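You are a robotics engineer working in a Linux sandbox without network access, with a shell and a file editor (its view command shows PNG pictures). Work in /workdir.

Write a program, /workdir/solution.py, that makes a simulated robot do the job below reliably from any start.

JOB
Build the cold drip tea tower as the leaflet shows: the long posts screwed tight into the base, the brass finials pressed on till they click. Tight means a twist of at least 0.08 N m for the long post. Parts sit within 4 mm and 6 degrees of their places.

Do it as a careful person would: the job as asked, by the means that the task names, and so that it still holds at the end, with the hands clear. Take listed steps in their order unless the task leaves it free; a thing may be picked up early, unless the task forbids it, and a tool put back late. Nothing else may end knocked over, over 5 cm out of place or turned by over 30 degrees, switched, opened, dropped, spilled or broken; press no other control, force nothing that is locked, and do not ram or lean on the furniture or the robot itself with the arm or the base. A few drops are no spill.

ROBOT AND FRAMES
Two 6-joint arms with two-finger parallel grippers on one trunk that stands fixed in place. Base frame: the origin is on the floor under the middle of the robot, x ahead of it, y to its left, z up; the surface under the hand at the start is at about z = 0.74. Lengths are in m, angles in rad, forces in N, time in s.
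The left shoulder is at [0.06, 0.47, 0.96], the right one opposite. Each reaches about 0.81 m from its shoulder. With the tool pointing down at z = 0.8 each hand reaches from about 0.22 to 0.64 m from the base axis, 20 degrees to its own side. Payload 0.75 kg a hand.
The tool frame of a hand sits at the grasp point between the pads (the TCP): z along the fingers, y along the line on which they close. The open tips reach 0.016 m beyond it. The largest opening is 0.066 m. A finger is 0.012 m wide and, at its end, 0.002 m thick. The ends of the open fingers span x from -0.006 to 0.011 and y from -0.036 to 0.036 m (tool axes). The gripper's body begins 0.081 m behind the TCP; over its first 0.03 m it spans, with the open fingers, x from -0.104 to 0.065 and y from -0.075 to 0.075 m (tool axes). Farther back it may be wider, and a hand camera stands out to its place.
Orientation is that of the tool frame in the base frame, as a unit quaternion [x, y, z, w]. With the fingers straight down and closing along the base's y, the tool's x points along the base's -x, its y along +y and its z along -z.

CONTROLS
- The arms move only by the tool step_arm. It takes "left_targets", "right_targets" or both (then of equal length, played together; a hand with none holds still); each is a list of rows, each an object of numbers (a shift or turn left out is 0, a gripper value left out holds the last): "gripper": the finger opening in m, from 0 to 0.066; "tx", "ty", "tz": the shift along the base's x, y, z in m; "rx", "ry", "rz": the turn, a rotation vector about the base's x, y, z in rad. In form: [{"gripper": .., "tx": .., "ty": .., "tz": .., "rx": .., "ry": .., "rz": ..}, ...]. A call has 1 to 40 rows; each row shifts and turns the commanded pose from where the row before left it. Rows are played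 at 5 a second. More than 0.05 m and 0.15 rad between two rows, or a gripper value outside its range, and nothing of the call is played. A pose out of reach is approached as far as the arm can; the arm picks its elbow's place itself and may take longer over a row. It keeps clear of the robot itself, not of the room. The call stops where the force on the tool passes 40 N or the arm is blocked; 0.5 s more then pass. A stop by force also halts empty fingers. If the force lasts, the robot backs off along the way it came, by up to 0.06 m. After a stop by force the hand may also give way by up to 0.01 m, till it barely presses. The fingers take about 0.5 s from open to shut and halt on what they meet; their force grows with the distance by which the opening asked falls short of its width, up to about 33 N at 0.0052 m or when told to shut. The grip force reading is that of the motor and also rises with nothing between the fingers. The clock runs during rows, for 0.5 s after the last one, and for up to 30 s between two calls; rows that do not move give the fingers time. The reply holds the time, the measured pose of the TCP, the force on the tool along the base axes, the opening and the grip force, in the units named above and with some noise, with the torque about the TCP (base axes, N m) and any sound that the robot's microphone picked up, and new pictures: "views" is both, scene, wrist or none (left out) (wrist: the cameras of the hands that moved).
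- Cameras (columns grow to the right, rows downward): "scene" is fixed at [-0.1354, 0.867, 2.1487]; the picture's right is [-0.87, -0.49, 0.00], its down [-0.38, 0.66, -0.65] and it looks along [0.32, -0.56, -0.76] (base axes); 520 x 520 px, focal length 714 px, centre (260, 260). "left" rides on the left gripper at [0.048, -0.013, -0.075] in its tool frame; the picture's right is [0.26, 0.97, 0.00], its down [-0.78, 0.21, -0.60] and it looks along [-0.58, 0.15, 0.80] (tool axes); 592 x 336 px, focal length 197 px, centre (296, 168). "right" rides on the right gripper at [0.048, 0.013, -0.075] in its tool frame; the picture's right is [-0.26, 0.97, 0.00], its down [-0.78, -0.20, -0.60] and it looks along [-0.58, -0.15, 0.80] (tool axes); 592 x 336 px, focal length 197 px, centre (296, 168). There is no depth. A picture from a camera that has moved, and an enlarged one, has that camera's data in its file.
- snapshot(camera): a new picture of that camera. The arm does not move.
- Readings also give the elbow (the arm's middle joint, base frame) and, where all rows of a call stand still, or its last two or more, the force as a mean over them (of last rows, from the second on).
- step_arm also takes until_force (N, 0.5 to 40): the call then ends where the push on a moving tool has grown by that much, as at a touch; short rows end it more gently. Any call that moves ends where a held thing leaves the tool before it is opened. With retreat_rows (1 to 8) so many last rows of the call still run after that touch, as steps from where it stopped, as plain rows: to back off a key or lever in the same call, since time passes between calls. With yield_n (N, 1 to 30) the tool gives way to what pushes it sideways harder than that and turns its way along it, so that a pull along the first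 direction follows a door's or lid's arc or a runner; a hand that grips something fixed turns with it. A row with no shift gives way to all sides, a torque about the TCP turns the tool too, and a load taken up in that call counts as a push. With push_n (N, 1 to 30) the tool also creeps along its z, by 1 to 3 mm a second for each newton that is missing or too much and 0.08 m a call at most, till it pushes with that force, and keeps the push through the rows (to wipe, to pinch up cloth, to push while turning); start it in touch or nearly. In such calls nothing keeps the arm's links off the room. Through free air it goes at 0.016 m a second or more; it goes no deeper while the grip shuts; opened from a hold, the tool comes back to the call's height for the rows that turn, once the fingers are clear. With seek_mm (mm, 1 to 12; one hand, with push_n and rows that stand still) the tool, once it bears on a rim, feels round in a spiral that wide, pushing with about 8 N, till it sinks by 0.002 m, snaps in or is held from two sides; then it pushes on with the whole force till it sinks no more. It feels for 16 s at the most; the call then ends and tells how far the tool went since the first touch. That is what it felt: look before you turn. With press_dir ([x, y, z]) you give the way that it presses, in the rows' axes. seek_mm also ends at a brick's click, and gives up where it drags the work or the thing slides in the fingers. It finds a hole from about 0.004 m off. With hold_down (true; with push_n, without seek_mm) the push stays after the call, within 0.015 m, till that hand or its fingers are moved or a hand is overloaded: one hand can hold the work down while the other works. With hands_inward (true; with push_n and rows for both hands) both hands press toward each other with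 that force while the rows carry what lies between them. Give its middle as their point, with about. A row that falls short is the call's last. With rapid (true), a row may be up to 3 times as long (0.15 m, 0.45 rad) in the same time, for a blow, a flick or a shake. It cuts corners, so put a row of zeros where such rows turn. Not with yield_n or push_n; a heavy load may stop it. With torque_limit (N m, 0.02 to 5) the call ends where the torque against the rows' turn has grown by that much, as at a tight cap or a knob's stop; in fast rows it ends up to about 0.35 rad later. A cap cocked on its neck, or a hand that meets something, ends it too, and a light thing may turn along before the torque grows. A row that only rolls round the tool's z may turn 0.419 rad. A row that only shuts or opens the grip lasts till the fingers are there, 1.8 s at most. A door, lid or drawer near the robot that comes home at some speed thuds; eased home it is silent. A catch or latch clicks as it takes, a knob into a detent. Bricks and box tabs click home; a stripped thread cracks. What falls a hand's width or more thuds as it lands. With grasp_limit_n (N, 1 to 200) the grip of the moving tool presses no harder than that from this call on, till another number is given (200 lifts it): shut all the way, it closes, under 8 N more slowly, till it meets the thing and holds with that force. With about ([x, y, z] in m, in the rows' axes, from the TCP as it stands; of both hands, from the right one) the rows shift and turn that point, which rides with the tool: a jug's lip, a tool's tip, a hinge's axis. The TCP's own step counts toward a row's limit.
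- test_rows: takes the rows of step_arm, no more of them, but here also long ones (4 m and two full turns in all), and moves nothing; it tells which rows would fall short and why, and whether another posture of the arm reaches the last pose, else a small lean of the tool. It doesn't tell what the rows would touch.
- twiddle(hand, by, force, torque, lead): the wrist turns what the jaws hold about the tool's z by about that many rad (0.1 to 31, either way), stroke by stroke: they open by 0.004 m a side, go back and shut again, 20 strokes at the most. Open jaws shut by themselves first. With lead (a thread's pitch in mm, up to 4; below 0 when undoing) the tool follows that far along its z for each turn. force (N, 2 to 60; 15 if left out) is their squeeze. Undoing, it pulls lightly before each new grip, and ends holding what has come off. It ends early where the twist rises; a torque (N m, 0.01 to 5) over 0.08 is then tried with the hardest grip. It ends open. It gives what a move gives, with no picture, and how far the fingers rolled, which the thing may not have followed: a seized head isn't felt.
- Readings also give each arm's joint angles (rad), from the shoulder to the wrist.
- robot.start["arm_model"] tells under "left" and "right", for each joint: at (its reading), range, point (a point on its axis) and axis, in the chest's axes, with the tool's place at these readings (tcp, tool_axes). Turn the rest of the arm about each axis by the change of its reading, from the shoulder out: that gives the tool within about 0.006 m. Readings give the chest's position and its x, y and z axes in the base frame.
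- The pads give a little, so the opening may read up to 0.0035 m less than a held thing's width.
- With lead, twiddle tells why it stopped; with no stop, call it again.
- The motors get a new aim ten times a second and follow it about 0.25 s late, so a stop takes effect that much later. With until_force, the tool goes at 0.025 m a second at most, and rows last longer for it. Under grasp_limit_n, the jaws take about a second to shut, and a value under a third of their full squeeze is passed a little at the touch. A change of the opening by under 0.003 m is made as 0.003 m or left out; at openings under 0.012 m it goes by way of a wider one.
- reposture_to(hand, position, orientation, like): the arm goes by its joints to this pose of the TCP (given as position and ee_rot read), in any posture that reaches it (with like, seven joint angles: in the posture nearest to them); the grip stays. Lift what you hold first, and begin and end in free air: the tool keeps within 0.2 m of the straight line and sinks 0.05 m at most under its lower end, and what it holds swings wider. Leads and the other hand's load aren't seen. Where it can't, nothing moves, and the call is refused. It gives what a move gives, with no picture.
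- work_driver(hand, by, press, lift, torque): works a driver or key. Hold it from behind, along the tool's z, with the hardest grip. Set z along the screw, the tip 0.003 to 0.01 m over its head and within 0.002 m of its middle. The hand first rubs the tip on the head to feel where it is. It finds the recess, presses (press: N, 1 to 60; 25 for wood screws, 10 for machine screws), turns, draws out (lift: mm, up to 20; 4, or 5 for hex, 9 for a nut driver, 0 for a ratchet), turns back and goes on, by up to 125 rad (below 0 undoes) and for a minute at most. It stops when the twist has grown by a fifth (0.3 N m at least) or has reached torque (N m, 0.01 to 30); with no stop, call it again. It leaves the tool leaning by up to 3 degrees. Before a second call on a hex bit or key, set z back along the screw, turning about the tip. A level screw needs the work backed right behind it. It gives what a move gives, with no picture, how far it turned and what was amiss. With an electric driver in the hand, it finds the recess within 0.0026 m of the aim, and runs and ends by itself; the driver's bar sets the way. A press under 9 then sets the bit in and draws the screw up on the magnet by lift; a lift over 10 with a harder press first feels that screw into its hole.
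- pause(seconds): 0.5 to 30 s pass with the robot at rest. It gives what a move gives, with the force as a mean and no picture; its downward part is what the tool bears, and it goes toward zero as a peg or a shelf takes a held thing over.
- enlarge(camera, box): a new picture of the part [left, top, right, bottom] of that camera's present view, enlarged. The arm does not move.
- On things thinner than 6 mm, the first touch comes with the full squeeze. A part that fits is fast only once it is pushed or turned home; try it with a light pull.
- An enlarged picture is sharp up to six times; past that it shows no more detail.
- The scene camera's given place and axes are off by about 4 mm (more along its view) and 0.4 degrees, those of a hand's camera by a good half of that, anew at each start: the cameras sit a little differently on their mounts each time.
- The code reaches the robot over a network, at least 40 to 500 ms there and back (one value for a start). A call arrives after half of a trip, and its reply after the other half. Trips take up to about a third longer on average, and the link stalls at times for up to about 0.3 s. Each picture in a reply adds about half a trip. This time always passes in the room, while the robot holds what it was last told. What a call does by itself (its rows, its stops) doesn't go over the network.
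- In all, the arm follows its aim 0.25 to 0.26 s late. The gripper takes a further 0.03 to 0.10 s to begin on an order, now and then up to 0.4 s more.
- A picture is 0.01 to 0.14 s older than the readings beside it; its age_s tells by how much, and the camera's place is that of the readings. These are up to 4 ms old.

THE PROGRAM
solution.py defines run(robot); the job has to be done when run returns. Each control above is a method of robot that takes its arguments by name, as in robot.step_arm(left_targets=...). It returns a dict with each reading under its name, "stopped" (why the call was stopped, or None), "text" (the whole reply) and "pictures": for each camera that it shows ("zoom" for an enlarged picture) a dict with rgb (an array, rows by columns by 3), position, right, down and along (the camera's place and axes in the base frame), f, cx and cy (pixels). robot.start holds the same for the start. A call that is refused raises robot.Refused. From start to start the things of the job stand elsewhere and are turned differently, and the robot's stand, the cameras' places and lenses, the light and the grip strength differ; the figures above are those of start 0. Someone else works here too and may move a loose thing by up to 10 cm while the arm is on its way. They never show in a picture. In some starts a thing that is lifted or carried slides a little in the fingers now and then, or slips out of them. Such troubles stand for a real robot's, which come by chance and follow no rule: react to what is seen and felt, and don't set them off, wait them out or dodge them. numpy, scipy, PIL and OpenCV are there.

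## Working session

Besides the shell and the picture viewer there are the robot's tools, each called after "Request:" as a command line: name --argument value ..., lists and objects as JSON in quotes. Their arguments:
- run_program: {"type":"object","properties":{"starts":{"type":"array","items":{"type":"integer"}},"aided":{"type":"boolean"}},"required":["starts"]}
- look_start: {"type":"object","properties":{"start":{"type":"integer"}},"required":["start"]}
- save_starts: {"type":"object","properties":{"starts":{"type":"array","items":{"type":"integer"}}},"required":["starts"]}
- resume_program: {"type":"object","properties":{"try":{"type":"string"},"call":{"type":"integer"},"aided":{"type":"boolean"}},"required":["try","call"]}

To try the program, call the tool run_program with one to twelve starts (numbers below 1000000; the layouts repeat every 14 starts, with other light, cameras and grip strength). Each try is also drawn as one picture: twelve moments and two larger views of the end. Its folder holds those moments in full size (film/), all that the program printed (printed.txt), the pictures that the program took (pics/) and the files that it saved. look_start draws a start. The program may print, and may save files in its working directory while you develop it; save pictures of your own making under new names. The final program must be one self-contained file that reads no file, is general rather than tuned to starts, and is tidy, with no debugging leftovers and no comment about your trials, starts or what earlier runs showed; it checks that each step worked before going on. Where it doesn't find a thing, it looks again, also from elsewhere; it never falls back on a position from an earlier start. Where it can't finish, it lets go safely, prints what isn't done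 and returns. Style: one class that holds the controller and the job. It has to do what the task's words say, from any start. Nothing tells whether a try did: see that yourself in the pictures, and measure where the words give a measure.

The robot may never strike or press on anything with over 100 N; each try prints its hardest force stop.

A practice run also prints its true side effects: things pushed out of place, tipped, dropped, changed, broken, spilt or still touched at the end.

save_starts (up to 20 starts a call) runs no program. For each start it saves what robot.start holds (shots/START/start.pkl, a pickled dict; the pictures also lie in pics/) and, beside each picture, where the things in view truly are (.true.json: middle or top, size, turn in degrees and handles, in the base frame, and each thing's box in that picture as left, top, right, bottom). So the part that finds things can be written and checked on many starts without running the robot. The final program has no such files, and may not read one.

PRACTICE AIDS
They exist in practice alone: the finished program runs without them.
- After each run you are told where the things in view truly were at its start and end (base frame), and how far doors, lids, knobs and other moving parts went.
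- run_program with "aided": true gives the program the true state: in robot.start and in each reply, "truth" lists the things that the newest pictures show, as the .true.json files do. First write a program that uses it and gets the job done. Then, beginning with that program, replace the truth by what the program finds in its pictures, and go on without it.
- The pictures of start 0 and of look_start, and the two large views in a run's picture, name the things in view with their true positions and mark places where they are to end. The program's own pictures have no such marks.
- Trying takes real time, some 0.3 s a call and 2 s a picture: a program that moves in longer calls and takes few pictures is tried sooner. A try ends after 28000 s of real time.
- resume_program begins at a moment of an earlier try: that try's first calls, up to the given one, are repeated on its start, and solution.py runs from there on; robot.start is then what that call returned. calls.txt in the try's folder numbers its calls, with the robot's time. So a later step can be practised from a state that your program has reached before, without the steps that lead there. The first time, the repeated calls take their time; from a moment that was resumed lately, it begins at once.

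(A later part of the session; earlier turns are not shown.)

```bash
cd /workdir; ls dev runs; wc -l dev/*.py; cat dev/p0_math.py
```

```text
dev:
a1.py
a2.py
a3.py
a4.py
a5.py
a6.py
a7.py
dbg.py
dv.py
e1.py
e2.py
e3.py
e4.py
e5.py
e6.py
kin.py
last.sh
lib0.py
mk.sh
mkp.sh
mont.py
p0_math.py
p1_shapes.py
p2_vision.py
p3_ctl.py
p4_plan.py
pnp.py
t_cal.py
t_kin.py
t_kin2.py
tab.py

runs:
002_start1
003_start9
004_start0
005_start6
006_start2
007_start6
008_start6
009_start6
010_start6
011_start6
012_start6
013_start6
014_start6
015_start6
   11 dev/a1.py
   44 dev/a2.py
   10 dev/a3.py
   14 dev/a4.py
   18 dev/a5.py
   28 dev/a6.py
   13 dev/a7.py
   80 dev/dbg.py
   36 dev/dv.py
   17 dev/e1.py
   20 dev/e2.py
   29 dev/e3.py
   21 dev/e4.py
   12 dev/e5.py
   13 dev/e6.py
   28 dev/kin.py
   40 dev/lib0.py
   14 dev/mont.py
  221 dev/p0_math.py
   75 dev/p1_shapes.py
  251 dev/p2_vision.py
  194 dev/p3_ctl.py
  125 dev/p4_plan.py
   61 dev/pnp.py
   13 dev/t_cal.py
   15 dev/t_kin.py
   24 dev/t_kin2.py
   17 dev/tab.py
 1444 total
"""Builds the cold drip tea tower with two soft arms, guided by model-based vision.

The parts are bodies of revolution of known size. Their outlines are fitted to the
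pictures, which gives the places of the parts and calibrates the cameras and the arms.
Lengths are in m, angles in rad and forces in N; the drawings of the parts are in mm.
"""
from types import SimpleNamespace as Record

import cv2
import numpy as np
from scipy.linalg import block_diag
from scipy.spatial.distance import cdist
from scipy.spatial.transform import Rotation

MM = 1e-3
UP = np.array([0.0, 0.0, 1.0])
HANDS = ("left", "right")
JOINTS = [0, 1, 3, 4, 5, 6]
OPEN = 0.066
SAG = np.array([0, .022, .010, 0, .004, 0])
PARKED = np.array([.2, -.75, 2.0, 0, 1.5, 0])
REACHES = np.array([.6, .6, .45, .15, .22, .1])
STIFFNESS = np.array([43, 265, 227, 10.4, 37, 10.4])


# ---------------------------------------------------------------- geometry

def unit(v):
    return v / np.maximum(np.linalg.norm(v, axis=-1, keepdims=True), 1e-12)


def norm(v):
    return np.linalg.norm(v, axis=-1)


def wrap(angle):
    return (angle + np.pi) % (2 * np.pi) - np.pi


def turn(vector):
    return Rotation.from_rotvec(vector).as_matrix()


def turn_of(matrix):
    return Rotation.from_matrix(matrix).as_rotvec()


def about(axis, angle):
    """Rotation matrices about the x (0), y (1) or z (2) axis."""
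    angle = np.asarray(angle, float)
    i, j = (axis + 1) % 3, (axis + 2) % 3
    m = np.zeros(angle.shape + (3, 3))
    m[..., axis, axis] = 1
    m[..., i, i] = m[..., j, j] = np.cos(angle)
    m[..., j, i] = np.sin(angle)
    m[..., i, j] = -np.sin(angle)
    return m


def heading(angle):
    return about(2, angle)[..., 0]


def pose(position, rotation=np.eye(3)):
    position = np.asarray(position, float)
    m = np.zeros(np.broadcast_shapes(position.shape[:-1], rotation.shape[:-2]) + (4, 4))
    m[..., :3, :3], m[..., :3, 3], m[..., 3, 3] = rotation, position, 1
    return m


def place(frame):
    return frame[..., :3, 3]


def apply(frame, points):
    return points @ np.swapaxes(frame[..., :3, :3], -1, -2) + frame[..., None, :3, 3]


def shifted(frame, shift):
    return pose(place(frame) + shift, frame[..., :3, :3])


def nudged(frame, twist):
    """The frame shifted and turned about its own origin, along the base's axes."""
    return pose(place(frame) + twist[:3], turn(twist[3:]) @ frame[:3, :3])


def twist_between(start, goal):
    return np.r_[place(goal) - place(start), turn_of(goal[:3, :3] @ start[:3, :3].T)]


def between(start, goal, fractions):
    twist = np.outer(fractions, twist_between(start, goal))
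    return pose(place(start) + twist[:, :3], turn(twist[:, 3:]) @ start[:3, :3])


def lean(frame):
    return np.arccos(np.clip(frame[2, 2], -1, 1))


def tool_axes(azimuth, tilt, roll=0.0):
    """Fingers leaning from straight down by tilt toward azimuth, rolled about themselves."""
    return about(2, azimuth) @ about(1, np.pi - np.asarray(tilt)) @ about(2, roll)


def spread(*sigmas):
    return np.diag(np.square(sigmas))


# ---------------------------------------------------------------- arm kinematics

def make_arm(name, model, chest):
    """Link sizes and limits from the robot's model, with both arms in one sign convention."""
    points, axes = np.array(model["point"]) + chest, np.array(model["axis"])
    tcp = np.array(model["tcp"]) + chest
    sign = np.ones(6)
    sign[[0, 3, 5]] = np.sign([axes[0, 2], axes[4] @ (points[5] - points[3]), axes[6] @ (tcp - points[5])])
    at = sign * np.array(model["at"])[JOINTS]
    return Record(
        name=name, sign=sign, shoulder=points[1], side=np.sign(points[1, 1]),
        upper=(points[3] - points[1]) @ about(2, at[0]) @ about(1, at[1]) * [1, 0, 1],
        fore=norm(points[5] - points[3]), hand=norm(tcp - points[5]),
        limits=np.sort(sign[:, None] * np.array(model["range"])[JOINTS]),
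        # Joint zeros (6), place of the shoulder (3), camera mount (6), sag of three joints.
        errors=np.zeros(18),
        doubt=spread(.02, .02, .02, .04, .04, .05, *[.008] * 3, *[.0025] * 3, *[.005] * 3, .002, .003, .006),
        # A joint rests at its command plus its sag, short of that by the play in which friction holds it.
        sag=SAG.copy(), play=np.array([.006, .014, .009, .003, .003, .005]),
        joints=at, command=at, opening=OPEN, width=OPEN, held=None, hold=None, lens=None)


def forward(arm, q):
    """Tool frame, joint axes and a point on each axis at the joint angles q."""
    q = np.moveaxis(np.asarray(q), -1, 0)
    waist = about(2, q[0])
    elbow = arm.shoulder + waist @ about(1, q[1]) @ arm.upper
    fore = waist @ about(1, q[1] + q[2]) @ about(2, q[3])
    wrist = elbow + arm.fore * fore[..., 2]
    tool = fore @ about(1, q[4]) @ about(2, q[5])
    shoulder = np.broadcast_to(arm.shoulder, elbow.shape)
    axes = np.stack([waist[..., 2], waist[..., 1], waist[..., 1], fore[..., 2], fore[..., 1], tool[..., 2]], -2)
    points = np.stack([shoulder, shoulder, elbow, wrist, wrist, wrist], -2)
    return pose(wrist + arm.hand * tool[..., 2], tool), axes, points


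def jacobian(arm, q, point=None):
    frame, axes, points = forward(arm, q)
    point = place(frame) if point is None else point
    return np.vstack([np.cross(axes, point - points).T, axes.T])


def gravity_load(arm, q):
    """Rough torques that the arm's weight puts on the shoulder, the elbow and the wrist."""
    frame, axes, points = forward(arm, q)
    elbow, wrist = points[..., 2, :], points[..., 3, :]
    masses = [(8, .25 * arm.shoulder + .75 * elbow), (7, .4 * elbow + .6 * wrist), (7, .55 * wrist + .45 * place(frame))]
    return np.stack([sum(-w * np.cross(axes[..., j, :], c - points[..., j, :])[..., 2] for w, c in masses[k:])
                     for k, j in enumerate((1, 2, 4))], -1)


def misreading(arm, q):
    """By how much the true joint angles exceed their readings."""
    error = np.broadcast_to(arm.errors[:6], np.shape(q)).copy()
    error[..., [1, 2, 4]] += arm.errors[15:] * gravity_load(arm, q)
    return error


def true_frame(arm, q):
    return shifted(forward(arm, q + misreading(arm, q))[0], arm.errors[6:9])


def solve(arm, frames):
    """The joint angles for these tool frames, with the elbow up and the wrist bent down."""
    to_wrist = place(frames) - arm.hand * frames[..., :3, 2] - arm.shoulder
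    reach, upper = norm(to_wrist), norm(arm.upper)
    crook = np.arctan2(arm.upper[0], arm.upper[2])
    bend = np.arccos(np.clip((reach ** 2 - upper ** 2 - arm.fore ** 2) / (2 * upper * arm.fore), -1, 1))
    waist = np.arctan2(to_wrist[..., 1], to_wrist[..., 0])
    lift = np.arccos(to_wrist[..., 2] / reach) - np.arctan2(arm.fore * np.sin(bend), upper + arm.fore * np.cos(bend))
    m = np.swapaxes(about(2, waist) @ about(1, lift + bend), -1, -2) @ frames[..., :3, :3]
    return np.stack([waist, lift - crook, bend + crook, np.arctan2(m[..., 1, 2], m[..., 0, 2]),
                     np.arccos(np.clip(m[..., 2, 2], -1, 1)), np.arctan2(m[..., 2, 1], -m[..., 2, 0])], -1)


def inverse(arm, frames):
    """The joint readings that truly put the tool at these frames."""
    q = solve(arm, shifted(frames, -arm.errors[6:9]))
    return q - misreading(arm, q)


def margin(arm, q):
    """How far the joints keep from their limits, from full stretch and from the straight wrist."""
    low, high = arm.limits[:, 0] + .15, arm.limits[:, 1] - .15
    low[2:5], high[3] = (.62, -2.0, .2), 2.0
    return np.minimum(q - low, high - q).min(-1)


def joints_read(arm, reply):
    """The joint readings, sharpened by the finer readings of the tool and the elbow."""
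    q = arm.sign * np.array(reply[arm.name + "_joint angles"])[JOINTS]
    frame, _, points = forward(arm, q)
    read = pose(reply[arm.name + "_position"], Rotation.from_quat(reply[arm.name + "_ee_rot"]).as_matrix())
    slopes = np.vstack([jacobian(arm, q), jacobian(arm, q, points[2])[:3] * [1, 1, 0, 0, 0, 0], np.eye(6)])
    gaps = np.r_[twist_between(frame, read), reply[arm.name + "_elbow"] - points[2], np.zeros(6)]
    weights = 1 / np.repeat([.00015, .0007, .00015, .0009], [3, 3, 3, 6])
    return q + np.linalg.lstsq(slopes * weights[:, None], gaps * weights, rcond=None)[0]


def camera_frame(arm, q):
    return true_frame(arm, q) @ nudged(arm.lens, arm.errors[9:15])


def camera_slopes(arm, q):
    """How the hand camera's frame moves with each of the arm's errors."""
    true_q = q + misreading(arm, q)
    tool = forward(arm, true_q)[0]
    joints = jacobian(arm, true_q, place(tool @ arm.lens))
    return np.hstack([joints, np.eye(6, 3), block_diag(tool[:3, :3], tool[:3, :3]),
                      joints[:, [1, 2, 4]] * gravity_load(arm, q)])
```

```bash
cd /workdir/dev; cat p1_shapes.py p2_vision.py
```

```text
# ---------------------------------------------------------------- drawings of the parts

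BOARD = MM * np.array([185, 410, 10])
BRIMFUL = ("flask", "glass", "globe")
OUTLINE, ANY, FOOT = range(3)
DARK, LIGHT = 1, -1
HOLES = 66 * MM * heading(np.arange(3) * 2 * np.pi / 3)


def rim(r, z, side=1, cap=1, mode=OUTLINE, shade=0, centre=(0, 0, 0)):
    """Samples of a circular edge between a wall (side 1 outer, -1 inner) and a flat face (cap 1 up, -1 down).

    It counts where it is an OUTLINE, where ANY of the two faces shows, or as the FOOT of a wall.
    shade tells if the material is DARK or LIGHT against what lies beyond the edge.
    """
    n = int(np.clip(2 * r, 14, 100))
    out = heading(np.arange(n) * 2 * np.pi / n)
    return np.c_[centre + MM * (r * out + z * UP), out, np.tile([side, cap, mode, shade], (n, 1))]


def wall(r0, z0, r1, z1, shade=0):
    """Samples of the outline of a cylinder or cone: radius, height, slope and shade."""
    n = int(np.clip(np.hypot(r1 - r0, z1 - z0) / 2.5, 2, 24))
    t = (np.arange(n) + .5) / n
    return np.c_[MM * (r0 + t * (r1 - r0)), MM * (z0 + t * (z1 - z0)), np.tile([(r1 - r0) / (z1 - z0), shade], (n, 1))]


def filling(solids):
    """Balls (x, y, z, radius) that line the solids."""
    balls = []
    for outer, bottom, top, *_ in solids:
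        size = min(outer, 12, max((top - bottom) / 2, 8))
        for z in np.linspace(min(bottom + size, (bottom + top) / 2), max(top - size, (bottom + top) / 2), int((top - bottom) / 18) + 1):
            for r in np.arange(outer - size, max(outer - 60, -1), -24):
                n = int(r / 3.5) + 1
                balls += [(*(r * out[:2]), z, size) for out in heading(np.arange(n) * 2 * np.pi / n)]
    return MM * np.array(balls)


def drawing(rims, walls, solids, clear=False):
    """solids are tubes (outer radius, bottom, top, inner radius); clear ones hide nothing."""
    return Record(rims=np.vstack(rims + [np.zeros((0, 10))]), walls=np.vstack(walls + [np.zeros((0, 4))]),
                  solids=MM * np.array([(*s, 0)[:4] for s in solids]), balls=filling(solids), clear=clear,
                  height=MM * max(s[2] for s in solids), radius=MM * max(s[0] for s in solids))


def post_drawing(foot, shoulder, rims=(), walls=()):
    return drawing([rim(9.4, shoulder), rim(9.4, foot, cap=-1), rim(3.4, shoulder + 20), *rims],
                   [wall(9.4, foot + 2, 9.4, shoulder - 1), wall(4.9, shoulder + 2, 4.9, shoulder + 16), *walls],
                   [(9.4, foot, shoulder), (4.9, shoulder, shoulder + 17), (3.4, shoulder, shoulder + 20)])


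def dark_lip(outer, inner, z):
    return [rim(outer, z, mode=ANY, shade=DARK), rim(inner, z, side=-1, mode=ANY, shade=DARK)]


DRAWINGS = {
    "base": drawing([rim(82, 18, shade=DARK), rim(46, 22, shade=LIGHT), rim(46, 18, mode=FOOT, shade=LIGHT),
                     rim(42, 22, side=-1, shade=LIGHT), rim(42, 18, side=-1, mode=FOOT, shade=LIGHT)]
                    + [rim(4.35, 18, side=-1, mode=ANY, shade=LIGHT, centre=c) for c in HOLES],
                    [], [(82, 0, 18), (46, 18, 22, 42)]),
    "shelf": drawing([rim(82, 10, shade=DARK), rim(28.2, 10, side=-1, shade=DARK)]
                     + [rim(5.5, 10, side=-1, mode=ANY, centre=c) for c in HOLES], [], [(82, 0, 10, 28.2)]),
    "long post": post_drawing(8, 138),
    "short post": post_drawing(0, 85),
    "flask": drawing(dark_lip(24, 21.2, 90), [], [(40, 0, 40), (33, 40, 55), (27, 55, 65), (24, 65, 90)], clear=True),
    "globe": drawing(dark_lip(24, 21.2, 126), [], [(12, 0, 20), (36, 20, 40), (46, 40, 85), (36, 85, 100), (24, 100, 126)], clear=True),
    "glass": drawing(dark_lip(27, 24.5, 72), [], [(27, 0, 72), (32.5, 26, 32)], clear=True),
    "lid": drawing([rim(26, 14, shade=DARK)], [], [(26, 0, 14), (10, 14, 31)]),
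    "finial": drawing([rim(11, 0, cap=-1)], [wall(11, 1, 11, 13)], [(12, 0, 26)]),
    "rack": drawing([], [], [(21, 0, 30)]),
    "cup": drawing([], [], [(36, 0, 40, 28)]),
}


# ---------------------------------------------------------------- pictures

def picture_frame(picture):
    axes = np.array([picture["right"], picture["down"], picture["along"]]).T
    return pose(picture["position"], Rotation.from_matrix(axes).as_matrix())


def make_view(picture, camera):
    """A picture with its camera; several enlargements may share one camera."""
    rgb = np.asarray(picture["rgb"], np.float32)
    return Record(rgb=cv2.GaussianBlur(rgb, (0, 0), .7), camera=camera, f=picture["f"],
                  centre=np.array([picture["cx"], picture["cy"]]), size=np.array(rgb.shape[1::-1]),
                  hidden=np.zeros(rgb.shape[:2], np.uint8), slopes={})


def project(view, points):
    local = (points - place(view.camera.frame)) @ view.camera.frame[:3, :3]
    return view.centre + view.f * local[..., :2] / np.maximum(local[..., 2:], 1e-3), local[..., 2]


def pixels(image, uv):
    uv = np.clip(uv - .5, -5, 5000).astype(np.float32)
    return cv2.remap(image, uv[..., 0], uv[..., 1], cv2.INTER_LINEAR, borderMode=cv2.BORDER_REPLICATE)


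def hide(view, points):
    """Marks the convex hull of the points as covered by the robot."""
    uv, depth = project(view, points)
    if (depth > .004).sum() > 2:
        hull = cv2.convexHull(np.clip(uv[depth > .004], -9000, 9000).astype(np.int32))
        cv2.fillConvexPoly(view.hidden, hull, 1)


def in_sight(view, points):
    uv, depth = project(view, points)
    index = np.clip(uv, 0, view.size - 1).astype(int)
    inside = (depth > .015) & (uv > 3).all(-1) & (uv < view.size - 3).all(-1)
    return inside & (view.hidden[index[..., 1], index[..., 0]] == 0)


def behind(eye, points, part):
    """Which of the points does this part hide from the eye?"""
    back = np.linalg.inv(part.frame)
    start = apply(back, points)
    ray = apply(back, eye[None]) - start
    rise = np.where(np.abs(ray[:, 2]) < 1e-9, 1e-9, ray[:, 2])
    nearest = -(start[:, :2] * ray[:, :2]).sum(1) / np.maximum((ray[:, :2] ** 2).sum(1), 1e-12)
    hit = np.zeros(len(points), bool)
    for outer, bottom, top, inner in part.drawing.solids + np.array([-.4, .4, -.4, .4]) * MM:
        t0, t1 = np.clip(np.sort([(bottom - start[:, 2]) / rise, (top - start[:, 2]) / rise], 0), 0, 1)
        radii = [norm(start[:, :2] + t[:, None] * ray[:, :2]) for t in (np.clip(nearest, t0, t1), t0, t1)]
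        hit |= (t1 > t0) & (radii[0] < outer) & (np.maximum(radii[1], radii[2]) > inner)
    return hit


def outline(view, part, others=()):
    """The part's visible edge samples: place, normal in the picture (away from the material) and shade."""
    eye = apply(np.linalg.inv(part.frame), place(view.camera.frame)[None])[0]
    rims = part.drawing.rims
    points, out, (side, cap, mode, shade) = rims[:, :3], rims[:, 3:6], rims[:, 6:].T
    wall_shows, cap_shows = ((eye - points) * out).sum(1) * side > 0, (eye - points)[:, 2] * cap > 0
    keep = np.choose(mode.astype(int), [wall_shows ^ cap_shows, wall_shows | cap_shows, wall_shows & cap_shows])
    inward = np.where(cap_shows[:, None], -side[:, None] * out, -cap[:, None] * UP)
    inward[mode == FOOT] = cap[mode == FOOT, None] * UP
    rows = [np.c_[points, np.cross(UP, out), inward, shade][keep]]
    r, z, slope, shade = part.drawing.walls.T
    cosine = (r + slope * (eye[2] - z)) / max(norm(eye[:2]), 1e-6)
    for sign in (1, -1):
        out = heading(np.arctan2(eye[1], eye[0]) + sign * np.arccos(np.clip(cosine, -1, 1)))
        samples = np.c_[r[:, None] * out + z[:, None] * UP, slope[:, None] * out + UP, -out, shade]
        rows.append(samples[np.abs(cosine) < .98])
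    rows = np.vstack(rows)
    points = apply(part.frame, rows[:, :3])
    keep = in_sight(view, points)
    for other in (part, *others):
        if keep.any() and not other.drawing.clear:
            keep[keep] = ~behind(place(view.camera.frame), points[keep], other)
    rows, points = rows[keep], points[keep]
    uv = project(view, points)[0]
    along, inward = (project(view, points + 1e-4 * rows[:, k:k + 3] @ part.frame[:3, :3].T)[0] - uv for k in (3, 6))
    normal = unit(along[:, ::-1] * [1, -1])
    normal *= np.where((normal * inward).sum(1, keepdims=True) > 0, -1, 1)
    return Record(points=points, normal=normal, shade=rows[:, 9])


def edge_support(view, edges, points, blur):
    """How well (0 to 1) the picture shows each edge sample, for many trial placements of the samples."""
    blur = round(max(blur, .5) * 2) / 2
    if blur not in view.slopes:
        smooth = cv2.GaussianBlur(view.rgb, (0, 0), blur)
        view.slopes[blur] = [cv2.Sobel(smooth, -1, *d) * np.hypot(blur, 1) / 8 for d in ((1, 0), (0, 1))]
    uv = project(view, points)[0]
    gx, gy = (pixels(slope, uv) for slope in view.slopes[blur])
    nx, ny = edges.normal.T[:, :, None].astype(np.float32)
    across, along = gx * nx + gy * ny, gx * ny - gy * nx
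    strength = norm(across) * (across.sum(-1) * edges.shade >= 0)
    aligned = np.clip(1 - 1.5 * norm(along) / (strength + 1e-3), 0, 1)
    return np.clip((strength - 1.5) / 10, 0, 1) * aligned * in_sight(view, points)


def find_edges(view, uv, edges, reach):
    """Distance in pixels from each sample to the likeliest edge along its normal, and whether there is one."""
    steps = np.arange(-np.ceil(reach.max()) - 1, np.ceil(reach.max()) + 1.1, .5)
    line = uv[:, None] + steps[None, :, None] * edges.normal[:, None]
    sideways = edges.normal[:, None, ::-1] * [1, -1]
    colour = sum(pixels(view.rgb, line + k * sideways) for k in (-1, 0, 1)) / 3
    change, steps = colour[:, 2:] - colour[:, :-2], steps[2:-2]
    size = norm(change)
    before, at, after = size[:, :-2], size[:, 1:-1], size[:, 2:]
    peak = (at >= before) & (at > after) & (at > 4) & (change.sum(-1)[:, 1:-1] * edges.shade[:, None] >= 0)
    merit = peak * (np.abs(steps) <= reach[:, None]) * np.minimum(at, 40) * np.exp(-(steps / reach[:, None]) ** 2)
    best = np.arange(len(uv)), merit.argmax(1)
    bend = np.minimum(before[best] - 2 * at[best] + after[best], -1e-6)
    return steps[best[1]] + .25 * np.clip((before[best] - after[best]) / bend, -2, 2), merit[best] > 0


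def fit(views, parts, free, others=(), slack=.003):
    """Moves the free parts and cameras so that the parts' outlines meet the pictures' edges.

    free lists (thing, covariance of its frame); slack is how far off the outlines may be at first.
    Each part is told how many of its samples were in sight and which share of them was matched.
    Returns what the pictures alone tell about the free things, as an information matrix and vector.
    """
    priors = [thing.frame for thing, _ in free]
    columns = {id(thing): slice(6 * k, 6 * k + 6) for k, (thing, _) in enumerate(free)}
    belief = np.linalg.inv(block_diag(*[doubt for _, doubt in free]))
    for scale in (1, .6, .35, .2, .1, 0, 0):
        slopes, gaps, noises, reaches = [np.zeros((0, len(belief)))], [[]], [[]], [[]]
        for part in parts:
            part.seen = matched = 0
            for view in views:
                edges = outline(view, part, [p for p in (*parts, *others) if p is not part])
                if len(edges.points) < 3:
                    continue
                uv, depth = project(view, edges.points)
                noise = np.hypot(.3, .1 * MM * view.f / depth)
                reach = np.clip(scale * slack * view.f / depth, 1 + 3 * noise, 30)
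                gap, found = find_edges(view, uv, edges, reach)
                part.seen += len(gap)
                matched += (found & (np.abs(gap) < 2.5 * noise)).sum()
                local = np.c_[edges.normal, -(edges.normal * (uv - view.centre)).sum(1) / view.f]
                push = (local * view.f / depth[:, None]) @ view.camera.frame[:3, :3].T
                slope = np.zeros((len(gap), len(belief)))
                for thing, sign in ((part, 1), (view.camera, -1)):
                    if id(thing) in columns:
                        slope[:, columns[id(thing)]] = sign * np.c_[push, np.cross(edges.points - place(thing.frame), push)]
                for store, values in ((slopes, slope), (gaps, gap), (noises, noise), (reaches, reach)):
                    store.append(values[found])
            part.match = matched / max(part.seen, 1)
        slope, gap, noise, reach = (np.concatenate(store) for store in (slopes, gaps, noises, reaches))
        moved = np.concatenate([twist_between(prior, thing.frame) for prior, (thing, _) in zip(priors, free)])
        step = np.zeros(len(belief))
        for width in (1, .5, .3, .2):
            miss = (gap - slope @ step) / np.maximum(width * reach, noise)
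            weighted = slope.T / (noise * (1 + miss ** 2)) ** 2
            step = np.linalg.solve(weighted @ slope + belief, weighted @ gap - belief @ moved)
        for thing, _ in free:
            thing.frame = nudged(thing.frame, step[columns[id(thing)]])
    return weighted @ slope, weighted @ (gap + slope @ moved)


def support_at(views, part, shifts, step, others=()):
    """The mean edge support of the part when shifted by each of the shifts, which lie step apart."""
    total, count = np.zeros(len(shifts)), 0
    for view in views:
        edges = outline(view, part, others)
        if len(edges.points):
            blur = min(.4 * step * view.f / np.median(project(view, edges.points)[1]), 5)
            total += np.concatenate([edge_support(view, edges, edges.points + shifts[k:k + 2000, None], blur).sum(1)
                                     for k in range(0, len(shifts), 2000)])
            count += len(edges.points)
    return total / max(count, 1)


def lattice(step, *halves):
    ticks = [np.arange(-round(half / step), round(half / step) + 1) * step for half in halves]
    return np.stack(np.meshgrid(*ticks, indexing="ij"), -1).reshape(-1, len(halves))


def swivel(views, parts, half, step):
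    """Turns the views' camera to where the outlines of the parts find the most support."""
    camera = views[0].camera
    turns = turn(lattice(step, half, half, half))
    total = np.zeros(len(turns))
    for view in views:
        for part in parts:
            edges = outline(view, part, [p for p in parts if p is not part])
            if len(edges.points):
                trials = (edges.points - place(camera.frame)) @ turns + place(camera.frame)
                total += edge_support(view, edges, trials, .5 * step * view.f).sum(1)
    camera.frame = pose(place(camera.frame), turns[total.argmax()] @ camera.frame[:3, :3])


# ---------------------------------------------------------------- the robot's bulk

def finger_corners(opening, sign):
    """Corners of the convex hull of one finger, in the tool frame."""
    sections = [(18, -5, 9, -1, 3), (-20, -17, 17, 2, 17), (-45, -25, 28, 3, 24), (-62, -27, 28, 4, 25)]
    return np.array([(x * MM, sign * (opening / 2 + y * MM), z * MM)
                     for z, x0, x1, y0, y1 in sections for x in (x0, x1) for y in (y0, y1)])


def hand_balls(opening, side):
    """Balls (x, y, z, radius) in the tool frame that fill the hand; the fingers come first."""
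    finger = [(-3, 2, 13, 3), (3, 2, 13, 3), (-4, 4, 4, 4), (3, 4, 4, 4), (-6, 6, -7, 6), (4, 6, -7, 6),
              (-9, 9, -20, 8), (5, 9, -20, 8), (-13, 13, -37, 11), (9, 13, -37, 11), (-16, 15, -56, 13), (12, 15, -56, 13),
              (-3, 15, -70, 18)]
    balls = [(x, s * (y + opening / 2 / MM), z, r) for x, y, z, r in finger for s in (1, -1)]
    balls += [(x, y, -95, 18) for x in (-12, 8) for y in (-62, -38, -13, 13, 38, 62)]
    balls += [(55, -13 * side, -85, 16), (32, -13 * side, -87, 10), (-45, 0, -110, 16)]
    balls += [(x, y, z, 20) for x, z in ((-75, -112), (-92, -100)) for y in (-8, 8)]
    balls += [(0, 0, -120, 32), (0, 0, -150, 36), (0, 0, -180, 38), (0, 0, -210, 38)]
    return MM * np.array(balls)


FINGER_BALLS = 26


def arm_balls(arm, q, opening):
    """Centres of the balls that fill the hand and the arm at the readings q, and their radii."""
    frame, _, points = forward(arm, q + misreading(arm, q))
    hand = hand_balls(opening, arm.side)
    t = np.linspace(0, .87, 7)[:, None]
    links = [(1 - t) * points[..., k, None, :] + t * points[..., k + 1, None, :] for k in (2, 1)]
    radii = np.r_[hand[:, 3], .055, .045, .035, .035, .04, .04, .04, .06, .045, .04, .04, .04, .04, .055]
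    return np.concatenate([apply(frame, hand[:, :3])] + links, -2) + arm.errors[6:9], radii


def gap_to(part, centres, radii):
    """Distance from each ball to the part's solids; for far balls it is only a lower bound."""
    size = part.drawing
    gaps = norm(centres - middle(part)) - np.hypot(size.radius, size.height / 2) - radii
    near = gaps < .04
    local = (centres[near] - place(part.frame)) @ part.frame[:3, :3]
    r, z = norm(local[:, :2]), local[:, 2]
    outer, bottom, top, inner = size.solids.T[:, :, None]
    dr, dz = np.maximum(r - outer, np.where(inner > 0, inner - r, -1)), np.maximum(bottom - z, z - top)
    apart = np.hypot(np.maximum(dr, 0), np.maximum(dz, 0)) + np.minimum(np.maximum(dr, dz), 0)
    gaps[near] = apart.min(0) - np.broadcast_to(radii, near.shape)[near]
    return gaps


def middle(part):
    return place(part.frame) + part.frame[:3, 2] * part.drawing.height / 2


def blocked(eyes, points, centres, radii):
    """Does any ball lie across the line of sight from each eye to its point?"""
    ray, to_ball = (points - eyes)[..., None, :], centres - eyes[..., None, :]
    t = np.clip((to_ball * ray).sum(-1) / (ray * ray).sum(-1), 0, 1)
    return (norm(to_ball - t[..., None] * ray) < radii).any(-1)
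```

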